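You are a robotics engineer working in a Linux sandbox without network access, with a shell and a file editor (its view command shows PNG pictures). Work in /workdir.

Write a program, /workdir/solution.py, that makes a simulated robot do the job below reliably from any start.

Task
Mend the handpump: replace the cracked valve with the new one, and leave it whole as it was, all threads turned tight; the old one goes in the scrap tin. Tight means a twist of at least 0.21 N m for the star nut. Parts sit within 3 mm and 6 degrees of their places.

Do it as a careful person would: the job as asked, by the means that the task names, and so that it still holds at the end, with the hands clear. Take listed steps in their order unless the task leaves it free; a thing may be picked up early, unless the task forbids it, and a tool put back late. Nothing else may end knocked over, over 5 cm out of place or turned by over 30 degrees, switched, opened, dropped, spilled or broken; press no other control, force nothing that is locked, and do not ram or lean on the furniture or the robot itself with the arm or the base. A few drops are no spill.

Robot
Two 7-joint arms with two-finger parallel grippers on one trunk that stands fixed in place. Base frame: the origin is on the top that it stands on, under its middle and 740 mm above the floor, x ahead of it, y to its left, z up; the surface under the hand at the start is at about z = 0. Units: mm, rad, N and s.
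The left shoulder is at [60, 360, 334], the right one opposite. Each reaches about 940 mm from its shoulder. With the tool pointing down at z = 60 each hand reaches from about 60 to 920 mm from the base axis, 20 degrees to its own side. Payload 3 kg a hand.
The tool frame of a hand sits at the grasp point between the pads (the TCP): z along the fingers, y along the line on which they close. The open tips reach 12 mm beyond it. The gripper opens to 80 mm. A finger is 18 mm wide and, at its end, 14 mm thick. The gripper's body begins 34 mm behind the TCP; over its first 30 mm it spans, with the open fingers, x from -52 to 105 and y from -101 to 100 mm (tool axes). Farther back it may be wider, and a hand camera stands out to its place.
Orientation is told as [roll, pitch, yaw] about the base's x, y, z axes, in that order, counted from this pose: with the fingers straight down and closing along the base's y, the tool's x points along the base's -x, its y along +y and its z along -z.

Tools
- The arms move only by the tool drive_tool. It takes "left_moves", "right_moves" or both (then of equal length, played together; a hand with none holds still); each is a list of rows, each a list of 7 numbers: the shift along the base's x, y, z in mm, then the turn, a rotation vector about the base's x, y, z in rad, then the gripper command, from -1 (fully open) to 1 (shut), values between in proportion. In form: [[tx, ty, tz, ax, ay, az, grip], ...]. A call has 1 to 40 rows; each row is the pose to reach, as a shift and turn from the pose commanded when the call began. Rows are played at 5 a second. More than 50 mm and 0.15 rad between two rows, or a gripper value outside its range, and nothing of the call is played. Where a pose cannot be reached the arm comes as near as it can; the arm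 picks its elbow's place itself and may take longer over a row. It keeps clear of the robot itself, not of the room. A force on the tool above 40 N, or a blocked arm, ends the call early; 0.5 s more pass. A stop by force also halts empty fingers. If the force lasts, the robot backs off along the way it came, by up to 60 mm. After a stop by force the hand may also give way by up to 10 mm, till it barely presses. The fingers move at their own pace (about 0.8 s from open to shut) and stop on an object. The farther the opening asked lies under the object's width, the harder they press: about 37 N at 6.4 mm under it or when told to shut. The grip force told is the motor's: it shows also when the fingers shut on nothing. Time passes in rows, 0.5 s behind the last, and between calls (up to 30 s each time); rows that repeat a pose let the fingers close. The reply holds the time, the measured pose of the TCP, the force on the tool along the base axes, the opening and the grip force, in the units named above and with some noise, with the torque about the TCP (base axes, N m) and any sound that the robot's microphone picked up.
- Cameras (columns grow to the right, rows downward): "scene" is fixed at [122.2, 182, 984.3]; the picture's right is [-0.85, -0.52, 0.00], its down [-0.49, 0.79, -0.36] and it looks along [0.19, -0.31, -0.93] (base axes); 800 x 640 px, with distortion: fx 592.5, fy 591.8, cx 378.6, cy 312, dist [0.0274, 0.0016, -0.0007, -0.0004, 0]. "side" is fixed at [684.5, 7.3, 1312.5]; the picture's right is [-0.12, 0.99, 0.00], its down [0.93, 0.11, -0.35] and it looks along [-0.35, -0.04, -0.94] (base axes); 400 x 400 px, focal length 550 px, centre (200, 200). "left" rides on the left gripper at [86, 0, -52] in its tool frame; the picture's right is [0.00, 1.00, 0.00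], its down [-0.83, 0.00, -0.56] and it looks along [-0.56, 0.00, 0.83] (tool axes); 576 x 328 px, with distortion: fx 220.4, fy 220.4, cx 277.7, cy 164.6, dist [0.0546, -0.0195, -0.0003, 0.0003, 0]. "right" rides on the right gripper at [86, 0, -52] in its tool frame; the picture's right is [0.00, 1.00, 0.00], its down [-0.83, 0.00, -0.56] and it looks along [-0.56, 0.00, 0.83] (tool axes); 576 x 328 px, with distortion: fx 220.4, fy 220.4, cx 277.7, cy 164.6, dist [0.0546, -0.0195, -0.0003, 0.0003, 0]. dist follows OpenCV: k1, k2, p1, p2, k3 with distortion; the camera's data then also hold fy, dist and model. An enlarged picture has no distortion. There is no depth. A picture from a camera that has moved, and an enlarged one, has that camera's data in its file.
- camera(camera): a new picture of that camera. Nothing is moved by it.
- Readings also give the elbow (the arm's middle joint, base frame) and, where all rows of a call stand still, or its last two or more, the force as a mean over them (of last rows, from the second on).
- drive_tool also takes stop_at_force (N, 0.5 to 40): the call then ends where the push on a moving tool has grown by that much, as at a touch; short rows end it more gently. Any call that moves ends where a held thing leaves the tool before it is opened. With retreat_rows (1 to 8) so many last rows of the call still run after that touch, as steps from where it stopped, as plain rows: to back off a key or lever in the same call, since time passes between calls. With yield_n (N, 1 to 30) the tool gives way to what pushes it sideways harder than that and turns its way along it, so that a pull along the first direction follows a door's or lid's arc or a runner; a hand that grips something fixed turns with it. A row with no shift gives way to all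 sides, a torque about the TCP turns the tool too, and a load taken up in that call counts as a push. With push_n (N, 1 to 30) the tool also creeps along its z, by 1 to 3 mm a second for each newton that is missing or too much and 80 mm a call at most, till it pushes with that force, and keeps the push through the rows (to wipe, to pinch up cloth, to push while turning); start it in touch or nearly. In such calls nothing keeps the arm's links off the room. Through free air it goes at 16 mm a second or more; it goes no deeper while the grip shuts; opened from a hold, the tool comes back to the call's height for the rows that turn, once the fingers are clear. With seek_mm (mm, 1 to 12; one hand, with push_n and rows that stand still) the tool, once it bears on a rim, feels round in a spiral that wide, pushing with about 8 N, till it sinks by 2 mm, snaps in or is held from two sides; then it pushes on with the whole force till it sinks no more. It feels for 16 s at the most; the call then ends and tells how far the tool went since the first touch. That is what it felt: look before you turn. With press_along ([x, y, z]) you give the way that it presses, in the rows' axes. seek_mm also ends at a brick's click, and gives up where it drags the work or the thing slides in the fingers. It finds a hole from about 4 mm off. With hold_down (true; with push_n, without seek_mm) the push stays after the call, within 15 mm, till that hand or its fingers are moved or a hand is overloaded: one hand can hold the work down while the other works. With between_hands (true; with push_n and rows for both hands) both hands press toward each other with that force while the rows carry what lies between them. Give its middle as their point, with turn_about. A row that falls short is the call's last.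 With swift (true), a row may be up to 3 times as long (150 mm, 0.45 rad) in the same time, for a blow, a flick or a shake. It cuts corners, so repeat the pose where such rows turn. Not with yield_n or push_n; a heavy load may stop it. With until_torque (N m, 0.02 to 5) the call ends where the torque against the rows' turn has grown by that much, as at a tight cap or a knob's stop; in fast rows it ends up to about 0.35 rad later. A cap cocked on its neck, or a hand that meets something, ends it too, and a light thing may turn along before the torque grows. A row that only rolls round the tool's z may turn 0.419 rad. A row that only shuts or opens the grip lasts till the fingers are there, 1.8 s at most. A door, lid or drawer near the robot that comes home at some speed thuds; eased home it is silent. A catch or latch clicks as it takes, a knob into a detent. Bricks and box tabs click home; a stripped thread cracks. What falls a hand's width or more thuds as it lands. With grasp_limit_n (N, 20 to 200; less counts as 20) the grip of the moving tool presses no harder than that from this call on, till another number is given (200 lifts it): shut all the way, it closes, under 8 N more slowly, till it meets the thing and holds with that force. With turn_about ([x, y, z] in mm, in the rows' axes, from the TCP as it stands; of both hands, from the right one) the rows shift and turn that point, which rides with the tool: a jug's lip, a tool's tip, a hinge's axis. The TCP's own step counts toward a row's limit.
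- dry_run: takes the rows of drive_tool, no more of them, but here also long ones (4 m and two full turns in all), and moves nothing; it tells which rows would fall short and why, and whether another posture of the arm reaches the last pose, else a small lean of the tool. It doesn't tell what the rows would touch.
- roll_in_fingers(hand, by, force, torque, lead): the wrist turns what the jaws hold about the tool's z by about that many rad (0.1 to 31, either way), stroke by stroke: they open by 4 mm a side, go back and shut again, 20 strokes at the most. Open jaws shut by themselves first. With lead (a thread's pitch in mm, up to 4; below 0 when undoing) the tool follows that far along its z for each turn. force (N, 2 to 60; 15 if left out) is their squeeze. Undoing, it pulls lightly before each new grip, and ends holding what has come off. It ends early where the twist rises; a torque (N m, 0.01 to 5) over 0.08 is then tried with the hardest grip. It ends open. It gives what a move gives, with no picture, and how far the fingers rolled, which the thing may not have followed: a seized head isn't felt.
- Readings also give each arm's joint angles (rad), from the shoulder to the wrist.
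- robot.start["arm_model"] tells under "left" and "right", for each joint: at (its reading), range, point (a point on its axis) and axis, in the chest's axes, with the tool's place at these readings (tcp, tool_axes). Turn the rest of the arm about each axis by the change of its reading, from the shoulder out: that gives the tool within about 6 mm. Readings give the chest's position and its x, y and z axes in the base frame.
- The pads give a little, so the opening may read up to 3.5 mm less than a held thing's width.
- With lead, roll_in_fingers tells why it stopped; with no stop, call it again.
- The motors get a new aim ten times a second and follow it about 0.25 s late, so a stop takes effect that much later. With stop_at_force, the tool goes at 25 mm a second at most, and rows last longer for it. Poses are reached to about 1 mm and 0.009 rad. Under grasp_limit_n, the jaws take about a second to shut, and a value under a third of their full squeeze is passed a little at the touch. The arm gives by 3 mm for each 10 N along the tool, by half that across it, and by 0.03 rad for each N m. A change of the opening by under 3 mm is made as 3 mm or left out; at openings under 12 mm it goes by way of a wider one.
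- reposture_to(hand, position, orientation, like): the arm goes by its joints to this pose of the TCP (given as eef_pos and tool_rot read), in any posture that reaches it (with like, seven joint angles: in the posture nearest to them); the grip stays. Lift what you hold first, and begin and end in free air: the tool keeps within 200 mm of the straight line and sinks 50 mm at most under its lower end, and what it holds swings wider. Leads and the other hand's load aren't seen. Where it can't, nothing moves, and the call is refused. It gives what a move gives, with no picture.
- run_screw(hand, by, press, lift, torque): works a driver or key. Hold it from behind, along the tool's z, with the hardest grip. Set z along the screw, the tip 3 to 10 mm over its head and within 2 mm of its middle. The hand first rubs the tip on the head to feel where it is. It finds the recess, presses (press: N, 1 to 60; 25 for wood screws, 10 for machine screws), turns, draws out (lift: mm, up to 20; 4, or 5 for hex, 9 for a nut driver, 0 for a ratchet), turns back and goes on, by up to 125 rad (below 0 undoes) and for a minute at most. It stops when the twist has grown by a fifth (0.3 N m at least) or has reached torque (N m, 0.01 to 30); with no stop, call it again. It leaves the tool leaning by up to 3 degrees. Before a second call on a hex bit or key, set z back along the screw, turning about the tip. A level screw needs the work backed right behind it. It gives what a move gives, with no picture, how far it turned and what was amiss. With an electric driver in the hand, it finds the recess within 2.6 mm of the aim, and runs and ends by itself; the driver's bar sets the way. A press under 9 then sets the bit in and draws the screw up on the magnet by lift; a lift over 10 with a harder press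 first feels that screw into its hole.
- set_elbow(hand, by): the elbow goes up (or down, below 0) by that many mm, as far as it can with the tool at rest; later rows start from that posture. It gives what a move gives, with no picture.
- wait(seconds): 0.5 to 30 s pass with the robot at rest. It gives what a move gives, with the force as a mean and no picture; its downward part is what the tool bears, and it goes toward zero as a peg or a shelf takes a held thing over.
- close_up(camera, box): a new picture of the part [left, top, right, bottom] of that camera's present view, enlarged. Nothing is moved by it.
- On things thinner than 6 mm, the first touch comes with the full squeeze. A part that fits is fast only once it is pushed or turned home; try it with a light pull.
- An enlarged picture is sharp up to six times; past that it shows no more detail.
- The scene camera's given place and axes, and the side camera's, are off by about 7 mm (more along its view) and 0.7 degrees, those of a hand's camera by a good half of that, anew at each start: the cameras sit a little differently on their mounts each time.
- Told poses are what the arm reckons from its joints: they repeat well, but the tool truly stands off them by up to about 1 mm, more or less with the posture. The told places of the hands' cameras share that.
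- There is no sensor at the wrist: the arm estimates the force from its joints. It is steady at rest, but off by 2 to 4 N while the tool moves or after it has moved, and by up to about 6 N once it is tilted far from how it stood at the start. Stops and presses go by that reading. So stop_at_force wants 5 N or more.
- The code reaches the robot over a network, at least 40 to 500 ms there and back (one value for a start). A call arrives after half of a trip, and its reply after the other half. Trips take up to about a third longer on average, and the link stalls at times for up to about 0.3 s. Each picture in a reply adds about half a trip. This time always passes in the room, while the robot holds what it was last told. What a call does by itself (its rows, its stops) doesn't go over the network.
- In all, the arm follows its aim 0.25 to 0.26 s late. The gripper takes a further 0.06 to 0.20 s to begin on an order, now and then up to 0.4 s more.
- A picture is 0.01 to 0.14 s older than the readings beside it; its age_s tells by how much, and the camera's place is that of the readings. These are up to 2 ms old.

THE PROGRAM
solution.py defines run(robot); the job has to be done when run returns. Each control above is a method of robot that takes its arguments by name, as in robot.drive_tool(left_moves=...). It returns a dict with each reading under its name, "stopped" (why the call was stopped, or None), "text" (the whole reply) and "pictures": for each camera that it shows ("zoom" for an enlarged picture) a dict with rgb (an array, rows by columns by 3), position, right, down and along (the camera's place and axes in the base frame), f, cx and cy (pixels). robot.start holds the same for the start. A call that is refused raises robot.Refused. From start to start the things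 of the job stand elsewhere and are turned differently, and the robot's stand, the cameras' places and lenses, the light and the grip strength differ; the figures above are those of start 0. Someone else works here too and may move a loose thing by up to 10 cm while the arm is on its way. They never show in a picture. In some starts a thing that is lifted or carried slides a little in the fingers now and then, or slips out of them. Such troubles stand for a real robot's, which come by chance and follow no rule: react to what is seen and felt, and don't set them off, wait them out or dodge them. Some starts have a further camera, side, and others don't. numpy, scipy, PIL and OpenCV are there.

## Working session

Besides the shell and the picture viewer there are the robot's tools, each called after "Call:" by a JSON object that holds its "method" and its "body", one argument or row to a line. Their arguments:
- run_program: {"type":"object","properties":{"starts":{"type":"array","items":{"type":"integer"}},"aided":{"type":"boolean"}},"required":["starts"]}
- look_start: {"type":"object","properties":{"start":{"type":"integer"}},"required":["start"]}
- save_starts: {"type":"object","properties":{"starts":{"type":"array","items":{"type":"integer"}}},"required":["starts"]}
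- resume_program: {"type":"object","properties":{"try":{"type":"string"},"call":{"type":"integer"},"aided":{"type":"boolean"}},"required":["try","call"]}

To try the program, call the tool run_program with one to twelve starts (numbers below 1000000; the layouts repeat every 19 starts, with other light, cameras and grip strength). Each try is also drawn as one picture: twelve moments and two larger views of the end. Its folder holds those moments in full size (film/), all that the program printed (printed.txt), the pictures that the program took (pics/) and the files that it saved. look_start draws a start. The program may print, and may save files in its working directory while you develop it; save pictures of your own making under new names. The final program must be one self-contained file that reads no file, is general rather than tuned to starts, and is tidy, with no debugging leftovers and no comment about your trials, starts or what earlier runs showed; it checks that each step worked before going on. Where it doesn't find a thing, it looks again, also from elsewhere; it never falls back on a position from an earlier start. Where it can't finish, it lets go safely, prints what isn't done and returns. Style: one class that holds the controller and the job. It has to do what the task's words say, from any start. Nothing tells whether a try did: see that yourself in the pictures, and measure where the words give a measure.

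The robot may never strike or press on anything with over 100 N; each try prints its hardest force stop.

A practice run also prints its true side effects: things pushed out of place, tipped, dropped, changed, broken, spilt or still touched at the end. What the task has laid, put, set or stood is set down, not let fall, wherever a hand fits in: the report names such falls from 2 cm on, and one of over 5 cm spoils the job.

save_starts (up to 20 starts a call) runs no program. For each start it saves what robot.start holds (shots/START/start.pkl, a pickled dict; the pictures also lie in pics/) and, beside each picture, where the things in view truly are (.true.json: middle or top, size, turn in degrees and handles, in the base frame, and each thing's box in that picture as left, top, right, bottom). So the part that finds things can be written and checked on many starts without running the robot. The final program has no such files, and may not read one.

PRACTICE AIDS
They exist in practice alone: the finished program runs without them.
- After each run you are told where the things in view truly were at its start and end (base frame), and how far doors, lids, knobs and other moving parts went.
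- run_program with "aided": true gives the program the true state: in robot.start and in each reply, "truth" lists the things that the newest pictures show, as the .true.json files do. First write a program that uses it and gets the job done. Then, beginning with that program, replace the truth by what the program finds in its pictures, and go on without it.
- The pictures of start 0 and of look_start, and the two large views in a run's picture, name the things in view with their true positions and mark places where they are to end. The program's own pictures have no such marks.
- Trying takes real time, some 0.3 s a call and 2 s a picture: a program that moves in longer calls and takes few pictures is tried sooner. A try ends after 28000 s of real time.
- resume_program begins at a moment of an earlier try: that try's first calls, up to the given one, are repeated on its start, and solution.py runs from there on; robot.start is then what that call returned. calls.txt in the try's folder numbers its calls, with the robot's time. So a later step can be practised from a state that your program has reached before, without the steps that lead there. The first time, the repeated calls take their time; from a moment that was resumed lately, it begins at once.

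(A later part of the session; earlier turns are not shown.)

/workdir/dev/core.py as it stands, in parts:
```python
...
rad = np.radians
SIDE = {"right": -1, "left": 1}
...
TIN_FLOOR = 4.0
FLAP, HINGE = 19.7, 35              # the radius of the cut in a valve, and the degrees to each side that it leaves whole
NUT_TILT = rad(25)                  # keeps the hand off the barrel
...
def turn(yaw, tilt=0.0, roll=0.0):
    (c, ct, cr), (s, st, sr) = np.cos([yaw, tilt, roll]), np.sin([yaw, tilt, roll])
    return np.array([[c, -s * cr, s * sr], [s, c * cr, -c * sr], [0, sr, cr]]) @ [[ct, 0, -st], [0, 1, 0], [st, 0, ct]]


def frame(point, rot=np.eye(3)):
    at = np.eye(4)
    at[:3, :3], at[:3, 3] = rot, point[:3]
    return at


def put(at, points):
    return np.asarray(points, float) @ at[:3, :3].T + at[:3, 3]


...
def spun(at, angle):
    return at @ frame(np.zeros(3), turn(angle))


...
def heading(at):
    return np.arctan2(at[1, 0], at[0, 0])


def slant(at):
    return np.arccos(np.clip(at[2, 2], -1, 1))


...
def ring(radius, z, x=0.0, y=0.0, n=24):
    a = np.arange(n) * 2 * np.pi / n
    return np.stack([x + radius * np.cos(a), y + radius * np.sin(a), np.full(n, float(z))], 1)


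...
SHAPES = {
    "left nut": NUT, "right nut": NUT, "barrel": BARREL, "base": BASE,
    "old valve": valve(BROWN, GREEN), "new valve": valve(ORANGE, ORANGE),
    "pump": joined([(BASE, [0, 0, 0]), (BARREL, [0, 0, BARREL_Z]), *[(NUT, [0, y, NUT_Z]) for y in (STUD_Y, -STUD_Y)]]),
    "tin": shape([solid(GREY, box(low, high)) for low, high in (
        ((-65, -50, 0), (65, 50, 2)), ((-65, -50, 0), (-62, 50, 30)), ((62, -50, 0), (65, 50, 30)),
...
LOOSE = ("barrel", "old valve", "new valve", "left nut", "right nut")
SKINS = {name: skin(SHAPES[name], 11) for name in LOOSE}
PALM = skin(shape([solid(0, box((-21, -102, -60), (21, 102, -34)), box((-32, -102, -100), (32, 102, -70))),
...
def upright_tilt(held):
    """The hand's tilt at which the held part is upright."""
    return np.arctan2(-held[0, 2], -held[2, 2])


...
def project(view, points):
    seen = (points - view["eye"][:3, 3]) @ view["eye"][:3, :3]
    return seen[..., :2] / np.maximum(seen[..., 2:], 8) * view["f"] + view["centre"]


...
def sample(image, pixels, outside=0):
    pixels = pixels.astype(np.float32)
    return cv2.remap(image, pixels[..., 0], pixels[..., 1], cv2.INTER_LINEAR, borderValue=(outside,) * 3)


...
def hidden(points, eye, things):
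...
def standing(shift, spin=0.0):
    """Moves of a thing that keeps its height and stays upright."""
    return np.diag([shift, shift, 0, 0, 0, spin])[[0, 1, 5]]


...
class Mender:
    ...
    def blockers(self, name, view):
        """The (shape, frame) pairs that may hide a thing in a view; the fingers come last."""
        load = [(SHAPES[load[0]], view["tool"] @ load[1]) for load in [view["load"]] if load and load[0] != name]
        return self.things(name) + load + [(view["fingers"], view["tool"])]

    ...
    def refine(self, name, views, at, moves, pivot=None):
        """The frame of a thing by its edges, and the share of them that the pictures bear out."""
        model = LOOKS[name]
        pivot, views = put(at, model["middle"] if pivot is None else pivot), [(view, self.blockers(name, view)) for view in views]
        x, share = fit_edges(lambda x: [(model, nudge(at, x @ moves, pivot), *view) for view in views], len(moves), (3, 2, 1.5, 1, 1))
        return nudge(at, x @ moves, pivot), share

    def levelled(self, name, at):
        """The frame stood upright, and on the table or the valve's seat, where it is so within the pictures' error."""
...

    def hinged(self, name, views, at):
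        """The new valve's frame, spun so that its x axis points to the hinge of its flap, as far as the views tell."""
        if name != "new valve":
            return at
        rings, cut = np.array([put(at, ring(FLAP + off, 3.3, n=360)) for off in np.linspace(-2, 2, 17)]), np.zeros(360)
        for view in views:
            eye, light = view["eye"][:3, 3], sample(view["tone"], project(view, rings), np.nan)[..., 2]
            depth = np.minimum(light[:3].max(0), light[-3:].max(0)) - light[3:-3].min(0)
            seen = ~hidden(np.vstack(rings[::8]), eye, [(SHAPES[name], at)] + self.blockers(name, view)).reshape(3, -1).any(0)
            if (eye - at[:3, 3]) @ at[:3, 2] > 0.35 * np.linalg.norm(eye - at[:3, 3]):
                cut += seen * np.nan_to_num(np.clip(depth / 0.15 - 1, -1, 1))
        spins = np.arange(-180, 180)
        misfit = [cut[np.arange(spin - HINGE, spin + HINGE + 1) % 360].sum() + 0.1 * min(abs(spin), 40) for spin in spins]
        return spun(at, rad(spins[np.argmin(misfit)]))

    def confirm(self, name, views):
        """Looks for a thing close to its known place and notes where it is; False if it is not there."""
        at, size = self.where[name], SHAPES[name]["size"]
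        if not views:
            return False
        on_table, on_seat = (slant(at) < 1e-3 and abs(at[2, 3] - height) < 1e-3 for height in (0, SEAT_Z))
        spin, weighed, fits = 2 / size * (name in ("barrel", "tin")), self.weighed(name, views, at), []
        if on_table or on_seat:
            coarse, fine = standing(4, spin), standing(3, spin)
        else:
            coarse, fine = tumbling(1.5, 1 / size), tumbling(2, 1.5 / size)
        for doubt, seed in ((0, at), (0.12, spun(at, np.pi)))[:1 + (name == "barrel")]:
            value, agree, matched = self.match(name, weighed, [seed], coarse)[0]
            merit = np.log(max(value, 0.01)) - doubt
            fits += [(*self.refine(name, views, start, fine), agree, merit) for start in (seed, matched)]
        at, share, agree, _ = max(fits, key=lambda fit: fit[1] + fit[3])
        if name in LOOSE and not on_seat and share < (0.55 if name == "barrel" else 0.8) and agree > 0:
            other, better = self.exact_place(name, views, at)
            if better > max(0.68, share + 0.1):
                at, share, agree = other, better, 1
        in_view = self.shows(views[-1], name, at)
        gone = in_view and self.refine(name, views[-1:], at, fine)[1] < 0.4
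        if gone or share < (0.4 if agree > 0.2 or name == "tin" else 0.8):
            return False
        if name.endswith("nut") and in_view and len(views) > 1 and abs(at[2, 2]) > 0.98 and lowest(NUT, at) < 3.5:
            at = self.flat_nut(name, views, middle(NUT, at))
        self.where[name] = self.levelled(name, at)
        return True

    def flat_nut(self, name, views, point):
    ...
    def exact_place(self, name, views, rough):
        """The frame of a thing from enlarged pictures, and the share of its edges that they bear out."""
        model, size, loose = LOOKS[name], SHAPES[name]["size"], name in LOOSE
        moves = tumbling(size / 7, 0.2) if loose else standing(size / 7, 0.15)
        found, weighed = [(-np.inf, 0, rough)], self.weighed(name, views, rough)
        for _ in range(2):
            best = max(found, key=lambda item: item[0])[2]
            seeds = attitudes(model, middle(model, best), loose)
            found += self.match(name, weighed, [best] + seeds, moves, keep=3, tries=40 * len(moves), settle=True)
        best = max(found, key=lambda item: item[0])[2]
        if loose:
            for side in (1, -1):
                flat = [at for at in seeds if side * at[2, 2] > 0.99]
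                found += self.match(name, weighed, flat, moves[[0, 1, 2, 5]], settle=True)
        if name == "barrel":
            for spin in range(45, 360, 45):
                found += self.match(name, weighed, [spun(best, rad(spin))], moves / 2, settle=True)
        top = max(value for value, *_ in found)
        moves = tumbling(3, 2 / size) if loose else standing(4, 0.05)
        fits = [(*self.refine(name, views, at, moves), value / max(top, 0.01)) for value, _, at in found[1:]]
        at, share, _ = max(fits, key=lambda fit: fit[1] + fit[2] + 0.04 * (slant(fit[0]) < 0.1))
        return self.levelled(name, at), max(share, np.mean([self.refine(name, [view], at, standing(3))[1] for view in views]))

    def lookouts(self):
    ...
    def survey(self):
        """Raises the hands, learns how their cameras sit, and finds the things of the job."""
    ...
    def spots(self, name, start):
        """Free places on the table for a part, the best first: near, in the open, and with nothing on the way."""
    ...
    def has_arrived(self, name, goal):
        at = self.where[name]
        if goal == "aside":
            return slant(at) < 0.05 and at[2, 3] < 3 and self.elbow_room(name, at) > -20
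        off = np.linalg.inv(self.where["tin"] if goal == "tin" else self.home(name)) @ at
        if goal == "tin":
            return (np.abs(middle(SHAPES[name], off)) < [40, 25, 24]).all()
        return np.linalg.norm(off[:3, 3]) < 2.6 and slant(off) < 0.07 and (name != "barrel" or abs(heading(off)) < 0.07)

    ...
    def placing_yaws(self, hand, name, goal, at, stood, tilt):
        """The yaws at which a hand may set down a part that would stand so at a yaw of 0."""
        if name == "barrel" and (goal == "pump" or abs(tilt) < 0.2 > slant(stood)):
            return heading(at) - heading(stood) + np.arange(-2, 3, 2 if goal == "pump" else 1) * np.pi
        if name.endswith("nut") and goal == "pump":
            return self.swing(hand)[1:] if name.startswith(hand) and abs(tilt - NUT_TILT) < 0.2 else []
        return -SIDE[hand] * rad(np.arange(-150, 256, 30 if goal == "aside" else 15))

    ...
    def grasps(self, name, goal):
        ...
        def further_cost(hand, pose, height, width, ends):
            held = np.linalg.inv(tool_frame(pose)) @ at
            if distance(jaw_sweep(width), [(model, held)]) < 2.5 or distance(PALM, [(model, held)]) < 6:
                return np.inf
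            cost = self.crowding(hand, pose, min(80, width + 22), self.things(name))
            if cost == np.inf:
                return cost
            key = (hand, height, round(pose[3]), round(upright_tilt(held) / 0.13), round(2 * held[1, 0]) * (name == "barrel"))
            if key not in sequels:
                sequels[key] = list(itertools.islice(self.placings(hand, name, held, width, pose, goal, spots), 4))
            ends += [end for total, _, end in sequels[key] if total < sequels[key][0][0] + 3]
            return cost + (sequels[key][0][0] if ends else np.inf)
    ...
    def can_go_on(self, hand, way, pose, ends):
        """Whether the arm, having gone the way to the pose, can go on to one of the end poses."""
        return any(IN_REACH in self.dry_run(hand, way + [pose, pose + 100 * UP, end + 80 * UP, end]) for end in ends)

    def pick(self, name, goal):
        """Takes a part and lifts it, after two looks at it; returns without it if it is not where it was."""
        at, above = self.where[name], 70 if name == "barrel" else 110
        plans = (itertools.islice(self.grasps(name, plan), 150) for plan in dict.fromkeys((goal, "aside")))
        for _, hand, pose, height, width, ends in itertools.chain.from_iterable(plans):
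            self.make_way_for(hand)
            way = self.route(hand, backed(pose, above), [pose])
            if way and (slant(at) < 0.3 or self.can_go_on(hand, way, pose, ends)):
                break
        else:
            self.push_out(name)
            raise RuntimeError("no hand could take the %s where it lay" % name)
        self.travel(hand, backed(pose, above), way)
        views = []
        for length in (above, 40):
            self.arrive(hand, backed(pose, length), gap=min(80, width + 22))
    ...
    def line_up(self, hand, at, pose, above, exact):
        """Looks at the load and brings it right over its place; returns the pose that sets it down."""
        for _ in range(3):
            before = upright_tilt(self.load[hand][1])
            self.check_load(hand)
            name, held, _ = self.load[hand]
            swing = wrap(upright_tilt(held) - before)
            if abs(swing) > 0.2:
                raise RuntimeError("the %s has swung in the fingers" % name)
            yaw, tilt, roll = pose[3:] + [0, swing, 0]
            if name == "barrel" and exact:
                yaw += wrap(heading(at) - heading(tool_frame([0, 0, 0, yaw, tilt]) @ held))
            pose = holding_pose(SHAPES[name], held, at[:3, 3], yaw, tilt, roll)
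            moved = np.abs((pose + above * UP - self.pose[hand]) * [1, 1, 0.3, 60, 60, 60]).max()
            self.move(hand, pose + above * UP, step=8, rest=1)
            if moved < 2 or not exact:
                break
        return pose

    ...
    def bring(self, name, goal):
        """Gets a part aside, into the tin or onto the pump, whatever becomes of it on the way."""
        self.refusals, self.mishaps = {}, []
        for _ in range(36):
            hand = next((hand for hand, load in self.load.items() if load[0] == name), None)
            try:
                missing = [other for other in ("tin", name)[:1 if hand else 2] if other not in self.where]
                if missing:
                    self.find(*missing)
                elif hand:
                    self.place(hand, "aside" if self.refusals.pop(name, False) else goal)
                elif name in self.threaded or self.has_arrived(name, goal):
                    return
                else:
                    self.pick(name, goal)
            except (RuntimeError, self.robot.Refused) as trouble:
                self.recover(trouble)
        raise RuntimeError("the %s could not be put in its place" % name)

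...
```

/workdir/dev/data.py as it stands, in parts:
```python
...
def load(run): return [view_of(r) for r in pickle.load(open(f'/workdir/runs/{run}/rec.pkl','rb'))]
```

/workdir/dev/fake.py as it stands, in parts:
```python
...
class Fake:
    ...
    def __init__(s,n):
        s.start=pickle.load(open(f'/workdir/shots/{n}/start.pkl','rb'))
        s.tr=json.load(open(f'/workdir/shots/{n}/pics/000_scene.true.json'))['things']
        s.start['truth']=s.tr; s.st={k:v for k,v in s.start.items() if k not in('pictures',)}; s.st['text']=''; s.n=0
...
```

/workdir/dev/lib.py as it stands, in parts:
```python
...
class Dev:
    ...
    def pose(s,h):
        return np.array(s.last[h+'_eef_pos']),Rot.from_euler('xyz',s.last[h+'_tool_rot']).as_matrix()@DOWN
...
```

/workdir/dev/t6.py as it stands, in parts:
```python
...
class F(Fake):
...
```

```bash
cd /workdir/dev; python - <<'E'
s=open('core.py').read()
def rep(a,b,n=1):
    global s
    assert s.count(a)==n,(a,s.count(a))
    s=s.replace(a,b)
rep("FLAP, HINGE = 19.7, 35 ","FLAP, HINGE = 19.7, 34 ")
old=s[s.index("    def hinged("):s.index("    def confirm(")]
rep(old,'''    def hinged(self, name, views, at):
        """The new valve's frame, spun so that its x axis points to the hinge of its flap, as far as the views tell."""
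        if name != "new valve":
            return at
        rings = np.array([put(at, ring(FLAP + off, 3.3, n=360)) for off in np.linspace(-2, 2, 17)])
        cut, spins = np.zeros(360), np.arange(-180, 180)
        for view in views:
            light = sample(view["tone"], project(view, rings), np.nan)[..., 2]
            darker = np.minimum(light[:3].max(0), light[-3:].max(0)) - light[3:-3].min(0)
            covered = hidden(np.vstack(rings[::8]), view["eye"][:3, 3], [(SHAPES[name], at)] + self.blockers(name, view))
            evidence = np.nan_to_num(np.clip(darker / 0.15 - 1, -1, 1)) * ~covered.reshape(3, -1).any(0)
            cut += evidence * (evidence.sum() > 0)
        misfit = [cut[spin + np.arange(-HINGE, HINGE + 1)].sum() + 0.1 * min(abs(spin), 40) for spin in spins]
        return spun(at, rad(spins[np.argmin(misfit)]))

''')
rep('''        self.where[name] = self.levelled(name, at)
        return True
''','''        self.where[name] = self.hinged(name, views, self.levelled(name, at))
        return True
''')
rep('''        return self.levelled(name, at), max(share, np.mean([self.refine(name, [view], at, standing(3))[1] for view in views]))
''','''        share = max(share, np.mean([self.refine(name, [view], at, standing(3))[1] for view in views]))
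        return self.hinged(name, views, self.levelled(name, at)), share
''')
rep('''SKINS = {''','''KEYED = ("barrel", "new valve")     # the parts that have one right heading in the pump
SKINS = {''')
rep('''(name != "barrel" or abs(heading(off)) < 0.07)''','''(name not in KEYED or abs(heading(off)) < 0.07)''')
rep('''        if name == "barrel" and (goal == "pump" or abs(tilt) < 0.2 > slant(stood)):
            return heading(at) - heading(stood) + np.arange(-2, 3, 2 if goal == "pump" else 1) * np.pi
''','''        if name in KEYED and goal == "pump" or name == "barrel" and max(abs(tilt), slant(stood)) < 0.2:
            return heading(at) - heading(stood) + np.arange(-2, 3, 2 if goal == "pump" else 1) * np.pi
''')
rep('''            key = (hand, height, round(pose[3]), round(upright_tilt(held) / 0.13), round(2 * held[1, 0]) * (name == "barrel"))
''','''            key = (hand, height, round(pose[3], int(goal == "pump")), round(upright_tilt(held) / 0.13),
                   round(2 * held[1, 0]) * (name in KEYED))
''')
rep('''            if way and (slant(at) < 0.3 or self.can_go_on(hand, way, pose, ends)):''','''            if way and (slant(at) < 0.3 and name != "new valve" or self.can_go_on(hand, way, pose, ends)):''')
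rep('''            if name == "barrel" and exact:''','''            if name in KEYED and exact:''')
rep('''        for _ in range(36):
''','''        for _ in range(48):
''')
open('core.py','w').write(s)
E
cat > t42.py <<'E'
# direct plans for the new valve at all headings
from t6 import *
class Q(P):
    def grasps(s,name,goal): return Mender.grasps(s,name,goal)
for n in range(int(sys.argv[1]),int(sys.argv[2])):
    r=F(n); r.k=n; r.width=0; q=Q(r); q.survey()
    for h in SIDE:
        nm=h+' nut'; q.threaded.remove(nm); st=q.where.pop(nm)[:3,3]; q.where[nm]=q.spots(nm,st)[0][1]
    q.where['barrel']=q.spots('barrel',q.where['base'][:3,3])[0][1]
    p=q.where['new valve'][:3,3]; out=[]; t=time.time()
    for yaw in range(-180,180,45):
        q.where['new valve']=frame(p,turn(rad(yaw+7)))
        g=next(q.grasps('new valve','pump'),None)
        out.append('NONE' if g is None else '%s%.0f:%d>%d/%d'%(g[1][0],g[0],np.degrees(g[2][3]),np.degrees(g[5][0][3]),np.degrees(g[2][4])))
    print(n,p[:2].round(),*out,'%.0fs'%(time.time()-t),flush=True)
E
(OMP_NUM_THREADS=1 python t42.py 0 10 > a1.txt 2>&1 & OMP_NUM_THREADS=1 python t42.py 10 19 > a2.txt 2>&1; wait); cat a1.txt a2.txt
```

```text
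0 [228. 130.] r2:202>15/0 r2:37>165/0 r1:67>150/0 r0:82>120/0 r0:111>105/0 r0:127>75/0 r1:127>30/0 r1:172>30/0 3s
1 [275. 189.] r5:52>225/0 r3:52>180/0 r2:52>135/0 r1:127>165/0 r1:127>120/0 r1:127>75/0 r2:127>30/0 r4:126>-15/0 4s
2 [ 43. 207.] r11:67>240/12 r9:97>225/12 r7:97>180/12 r7:97>135/12 r6:97>90/12 r7:97>45/12 r9:97>0/12 r12:112>-29/12 7s
3 [209. 155.] r4:217>30/0 r2:52>180/0 r2:82>165/0 r1:82>120/0 r1:111>105/0 r1:127>75/0 r2:172>75/0 r2:172>30/0 3s
4 [152. 251.] r11:172>-15/12 r11:112>239/12 r9:97>180/12 r8:127>165/12 r7:127>120/12 r7:142>90/12 r8:157>60/12 r9:157>15/12 6s
5 [284. 216.] r3:202>15/0 r2:37>165/0 r2:82>165/0 r1:82>120/0 r1:111>105/0 r1:127>75/0 r2:127>30/0 r2:172>30/0 3s
6 [195. 169.] r4:187>0/0 r4:82>210/0 r2:82>165/0 r2:82>120/0 r2:97>90/0 r2:157>105/0 r2:157>60/0 r3:172>30/0 4s
7 [387. 225.] r3:187>0/0 r2:37>165/0 r2:67>150/0 r1:82>120/0 r1:97>90/0 r1:111>59/0 r2:172>75/0 r2:157>15/0 4s
8 [247. 265.] r6:187>0/0 r6:7>135/0 r6:112>195/0 r4:157>195/0 r3:157>150/0 r3:157>105/12 r4:157>60/0 r4:187>45/0 5s
9 [336. 233.] r3:202>15/0 r2:37>165/0 r2:67>150/0 r1:97>135/0 r1:111>105/0 r1:111>59/0 r2:127>30/0 r2:172>30/0 3s
10 [233. 226.] r6:157>-30/0 r7:52>180/0 r5:142>225/12 r3:142>180/12 r2:142>135/12 r2:157>105/12 r3:157>60/12 r4:157>15/0 5s
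11 [287. 167.] r3:-7>165/0 r3:-7>120/0 r2:97>180/0 r1:112>150/0 r1:111>105/0 r1:127>75/0 r2:127>30/0 r3:187>45/0 4s
12 [382. -82.] r5:-52>120/0 l4:-112>15/0 l2:-113>-29/0 l2:-113>-75/0 l1:-113>-119/0 l2:-113>-165/0 l2:-53>-150/0 l4:-53>-195/0 7s
13 [357. 215.] r4:232>45/0 r2:52>180/0 r1:67>150/0 r1:66>105/0 r1:142>135/0 r1:142>90/0 r2:142>45/0 r3:142>0/0 4s
14 [335. -74.] l7:-217>-44/0 l5:-97>30/0 l3:-98>-14/0 l2:-98>-59/0 l2:-98>-105/0 l2:-68>-119/0 l2:-68>-165/0 l4:-68>-209/0 7s
15 [405. 198.] l4:37>-150/0 r3:37>165/0 r2:37>120/0 l1:-128>-90/12 r1:111>105/0 r2:111>59/0 r3:112>15/0 l4:37>-105/0 7s
16 [359. 177.] r3:22>195/0 r2:37>165/0 r1:37>120/0 r1:37>75/0 r1:37>30/0 r3:217>165/0 r3:217>120/0 r3:217>75/0 5s
17 [423. 207.] r4:217>30/0 l3:-143>-15/0 l2:-143>-60/0 l2:-143>-105/0 l2:-143>-150/0 r3:172>120/0 r3:201>104/0 r4:201>59/0 8s
18 [268. 179.] r6:67>240/0 r4:67>195/0 r3:67>150/0 r2:127>165/0 r2:127>120/0 r2:127>75/0 r2:127>30/0 r5:126>-15/0 4s
```

```bash
cd /workdir; python - <<'E'
import json,glob,collections
d=collections.defaultdict(dict)
for f in glob.glob('shots/*/pics/*.true.json'):
    n=int(f.split('/')[1])
    for t in json.load(open(f))['things']:
        if t['name']=='new valve': d[n%19][n]=(t['centre'][0],t['centre'][1],t['yaw'])
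for k in sorted(d): print(k,d[k])
E
cd dev; sed -i 's/ start=pickle/ start=pickle/' fake.py; OMP_NUM_THREADS=1 timeout 500 python t6.py 0 2 4 12 2>&1 | cut -c1-700
```

```text
0 {19: (228.0, 130.0, -91.0), 0: (228.0, 130.0, -91.0), 1045: (228.0, 130.0, -91.0), 38: (228.0, 130.0, -91.0)}
1 {1046: (275.0, 189.0, 95.0), 20: (275.0, 189.0, 95.0), 1: (275.0, 189.0, 95.0)}
2 {21: (43.0, 207.0, -123.0), 2: (43.0, 207.0, -123.0), 1047: (43.0, 208.0, -123.0)}
3 {3: (209.0, 155.0, 101.0), 1048: (209.0, 155.0, 101.0), 22: (209.0, 155.0, 101.0)}
4 {23: (152.0, 251.0, 152.0), 1049: (152.0, 251.0, 152.0), 4: (152.0, 251.0, 152.0)}
5 {1050: (284.0, 216.0, -25.0), 5: (284.0, 216.0, -25.0), 24: (284.0, 216.0, -25.0)}
6 {25: (195.0, 169.0, 12.0), 6: (195.0, 169.0, 12.0), 1051: (195.0, 169.0, 12.0)}
7 {26: (387.0, 225.0, 63.0), 1052: (387.0, 225.0, 63.0), 7: (387.0, 225.0, 63.0)}
8 {8: (247.0, 265.0, 166.0), 27: (247.0, 265.0, 166.0), 1053: (247.0, 265.0, 166.0)}
9 {9: (336.0, 233.0, 161.0), 1054: (336.0, 233.0, 161.0), 28: (336.0, 233.0, 161.0)}
10 {29: (233.0, 226.0, -139.0), 1055: (233.0, 226.0, -139.0), 10: (233.0, 226.0, -139.0)}
11 {1056: (287.0, 167.0, -10.0), 11: (287.0, 167.0, -10.0), 30: (287.0, 167.0, -10.0)}
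12 {1057: (382.0, -82.0, -156.0), 31: (382.0, -82.0, -156.0), 12: (382.0, -82.0, -156.0)}
13 {1039: (357.0, 215.0, 57.0), 1058: (357.0, 215.0, 57.0), 13: (357.0, 215.0, 57.0), 32: (357.0, 215.0, 57.0)}
14 {1040: (335.0, -74.0, -180.0), 33: (335.0, -74.0, -180.0), 14: (335.0, -74.0, -180.0)}
15 {1041: (404.0, 198.0, 162.0), 15: (405.0, 198.0, 162.0), 34: (405.0, 198.0, 162.0)}
16 {35: (359.0, 177.0, 53.0), 16: (359.0, 177.0, 53.0), 1042: (359.0, 177.0, 53.0)}
17 {17: (423.0, 207.0, 43.0), 36: (423.0, 207.0, 43.0), 1043: (423.0, 207.0, 43.0)}
18 {1044: (268.0, 179.0, -4.0), 18: (268.0, 179.0, -4.0), 37: (268.0, 179.0, -4.0)}
===== 0
r right 450 -282 41 | 90 25 0 z 110 2; l left  371 102 41 | -120 25 0 z 110 3; l barre 470 400 136 | 0 0 0 z 209 3; 
  grasps new valve pump 0.2s 0.1 r [228. 130.  20.] [105.   0.   0.] 14.5
cpu 10 robot 495
===== 2
r right 451 -202 41 | 120 25 0 z 110 3; l left  312 201 41 | -150 25 0 z 110 3; 
  grasps barrel aside 5.7s 8.3 r [279.  50. 166.] [180.   0.   0.] 106
r barre 350 340 136 | 180 0 0 z 209 3; 
  grasps new valve pump 0.5s 6.1 r [ 43. 206.  20.] [105.  12.   0.] 14.5
cpu 13 robot 500
===== 4
r right 491 -202 41 | 120 25 0 z 110 2; l left  371 202 41 | -120 25 0 z 110 3; l barre 150 -100 136 | -180 0 0 z 209 3; 
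  grasps new valve pump 0.6s 7.0 r [153. 250.  20.] [120.  12.   0.] 14.5
cpu 10 robot 497
===== 12
r right 411 -242 41 | 120 25 0 z 110 2; l left  430 222 41 | -90 25 0 z 110 3; r barre 310 260 136 | 180 0 0 z 209 3; 
  grasps new valve pump 0.5s 1.5 l [382. -82.  20.] [-60.   0.   0.] 14.5
cpu 8 robot 493
```

```bash
cd /workdir/dev; awk 'length($0)>120 {print NR": "$0}' core.py; python - <<'E'
import ast,re
s=open('core.py').read(); t=ast.parse(s)
names=[n.name for n in ast.walk(t) if isinstance(n,ast.FunctionDef)]+[x.id for n in t.body if isinstance(n,ast.Assign) for tg in n.targets for x in ast.walk(tg) if isinstance(x,ast.Name)]
print([n for n in names if len(re.findall(r'\b'+n+r'\b',s))<2])
for f in ast.walk(t):
    if isinstance(f,ast.FunctionDef):
        st={x.id for x in ast.walk(f) if isinstance(x,ast.Name) and isinstance(x.ctx,ast.Store)}|{a.arg for a in f.args.args}
        ld={x.id for x in ast.walk(f) if isinstance(x,ast.Name) and isinstance(x.ctx,ast.Load)}
        if st-ld-{'_','self'}: print(f.name,st-ld-{'_','self'})
print([f.name for f in ast.walk(t) if isinstance(f,ast.FunctionDef) and not ast.get_docstring(f)])
E
```

```text
37: FLAP, HINGE = 19.7, 34              # the radius of the cut in a valve, and the degrees to each side that it leaves whole
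131:     return sorted(ways, key=lambda way: np.linalg.norm(np.diff([start, *way], axis=0)[:, :3] * [1, 1, 1.5], axis=1).sum())
179:     """marks: closed curves that show as edges; grips: (height on the axis, width); tips: slants at which it tips over."""
222:                 solid(BORE, ring(28.3, 135, n=36), ring(28.3, 135.1, n=36)), solid(BORE, ring(22.5, 0), ring(22.5, 0.1))],
225: BARREL_RESTS = {0: [0], 28: range(0, 360, 60), 60: [-21, 21], 88: [-159, 159], 112: [-117, -58, 58, 117], 180: [0]}  # tilt: spins
239:     "leaflet": shape([solid(0, SHEET), solid(0, box((10, -160, 0), (193, 160, 1)), box((105, -160, 200), (110, 160, 201)))]),
255: FINGER = np.vstack([box((-9, 0, z), (9, 14, z + 6)) for z in (-6, 6)] + [box((-10, 9, -34), (10, 28, -20)), [[0, 0, 12]]])
332:         maps = cv2.initUndistortRectifyMap(given, np.array(picture["dist"], float), None, plain, rgb.shape[1::-1], cv2.CV_32FC1)
336:     return {"told": frame(picture["position"], np.array([picture[axis] for axis in ("right", "down", "along")], float).T),
440:         rots = [turn(yaw, rad(tilt)) @ turn(rad(spin)) for yaw in headings for tilt, spins in BARREL_RESTS.items() for spin in spins]
503:     return steps[best[1]] + np.clip(0.5 * (before[best] - after[best]) / bend, -0.5, 0.5), np.clip(strength[best] / 6, 0, 1)
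621:         for scarce, part in itertools.groupby(legs, lambda leg: gently or self.room(np.linspace(*leg, 3)[1:], points) < 12):
676:         cramped = max(0, 410 - span, 280 - np.hypot(wrist[0] - 60, wrist[1] + 360 * SIDE[hand]), 190 - np.hypot(*wrist[:2]))
677:         mishaps = sum(np.linalg.norm((pose - bad) / [60, 60, 250, 1, 0.3, 0.3]) < 1 for which, bad in self.mishaps if which == hand)
683:         poses = [pose + height * UP for height in {0, 0.4 * rise, rise}] + [backed(pose, length) for length in (20, 45, 70, 95)]
699:         starts = itertools.takewhile(lambda pose: self.room([pose], points) > least, self.pose[hand] + np.outer(range(0, 70, 8), UP))
745:             whole = dict(next(view for view in self.overview if view["hand"] == hand), eye=self.tool(hand) @ self.mount[hand])
774:             return CAMERA @ nudge(error, x[:6] * spread, np.zeros(3)), pump is not None and nudge(pump, x[6:] @ moves, pump[:3, 3])
783:                     items.append((SHAPES["pump"], at, view, [(grip, view["tool"])] + self.things("base", "robot", *LOOSE)))
813:         ranked = [climb(score, at, moves / 2, pivot, tries, self.rng) for _, at in sorted(ranked, key=lambda pair: -pair[0])[:keep]]
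825:         pivot, views = put(at, model["middle"] if pivot is None else pivot), [(view, self.blockers(name, view)) for view in views]
826:         x, share = fit_edges(lambda x: [(model, nudge(at, x @ moves, pivot), *view) for view in views], len(moves), (3, 2, 1.5, 1, 1))
848:             covered = hidden(np.vstack(rings[::8]), view["eye"][:3, 3], [(SHAPES[name], at)] + self.blockers(name, view))
901:         found = [self.match(name, self.weighed(name, views, seeds[0]), seeds, moves, keep, settle=True)[0] for seeds in groups]
938:                      and np.abs(self.pose[hand] - high_pose(hand, *post)).max() > 3 and self.go(hand, high_pose(hand, *post))]
1048:                 least = min(least, np.linalg.norm(at[:2, 3] - self.where[other][:2, 3]) - max(need, 150 * (other == "barrel")))
1054:         low, foot = self.things(name, "base", "barrel", "robot"), model["solids"][0]["points"][::4] * [1, 1, 0] @ base[:3, :3].T
1061:                 crossing = 2.5 * (distance((line[2:, None] + foot).reshape(-1, 3), low) < 12) + 6 * (apart.min() < min(apart[0] - 8, 130))
1063:                 found.append((np.hypot(x - start[0], y - start[1]) / 100 + max(0, 300 - x) / 60 + crossing + astray, at))
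1082:         return np.linalg.norm(off[:3, 3]) < 2.6 and slant(off) < 0.07 and (name not in KEYED or abs(heading(off)) < 0.07)
1098:             options = [(8 * short + 12 * np.searchsorted(SHAPES[name]["tips"], short), upright - np.sign(upright) * short, 0)
1140:             grips = [(hand, pose)] + ([self.end_grip(name, laid)[1:]] if goal == "aside" and slant(laid) > model["tips"][0] else [])
1141:             return sum(self.crowding(*grip, gap, things) for grip in grips) + (FAR - apart) / 20 if apart > 15 else np.inf
1151:         for (rank, (height, width)), (yaw, roll), (cost, tilt) in itertools.product(enumerate(model["grips"]), jaw_lines(at), tilts):
1214:         """(cost, hand, opening, first pose, last pose) of the roomiest push of a part toward the open, with one finger."""
1227:             poses = [*np.linspace(last, first, 4), *(backed(pose, length) for pose in (first, last) for length in (20, 45, 70))]
1230:                        self.room(poses[3:5], tips, [(SHAPES[name], at)]) + 3, self.wrist_room(hand, [first, last]) - WRIST + 6)
1234:         bounds = [(-4, 4), (-0.7, 0.7), (7, max(8, top - 4)), (-47, 47), sorted(SIDE[hand] * rad([140, -230])), (-0.9, 0.7), (-0.35, 0.35)]
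1312:         """Feels round for the hole with a part that bears on a rim; returns its height above the pose, if it is over it."""
1398:         for pose in (over + [0, 0, 0, SIDE[hand] * 0.8, -NUT_TILT, 0], over + [0, 0, 0, -SIDE[hand] * 0.5, -NUT_TILT, 0], over - 115 * UP):
1401:                 views += [self.view(hand)] + [view for view in [self.view(hand, middle(NUT, self.home(name)), 45)] if view]
1435:             self.move(hand, self.nut_pose(hand, 30, (clockwise + anticlockwise) / 2) + [0, 18 * SIDE[hand], 0, 0, 0, 0], step=15)
1445:         arc = [np.array([*(centre + turn(angle) @ (pose[:3] - centre)), pose[3] + angle, *pose[4:]]) for angle in np.linspace(0, -STROKE, 7)]
1472:                              for step in self.stroke(hand, THREAD * (1 - k / STROKES), anticlockwise, clockwise, LIGHT)])
['run', '__init__']
tightness {'at'}
['turn', 'frame', 'put', 'spun', 'wrap', 'heading', 'slant', 'tool_frame', 'pad_pose', 'high_pose', 'ring', 'hoop', 'lens', 'box', 'solid', 'depth_outside', 'joined', 'valve', 'fingers', 'finger_points', 'middle', 'lowest', 'project', 'sample', 'fill', 'hidden', 'tumbling', 'run', '__init__', 'gap', 'tool', 'rows', 'move', 'grip', 'things', 'wrist_room', 'dry_run', 'travel', 'stand_by', 'make_way_for', 'close_views', 'note_pump', 'target', 'has_arrived', 'twist', 'steps', 'scrap_valve', 'mend', 'lay_aside', 'lay_down_here', 'misses', 'unpack', 'place', 'score', 'tightness', 'further_cost', 'stroke', 'cost']
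```

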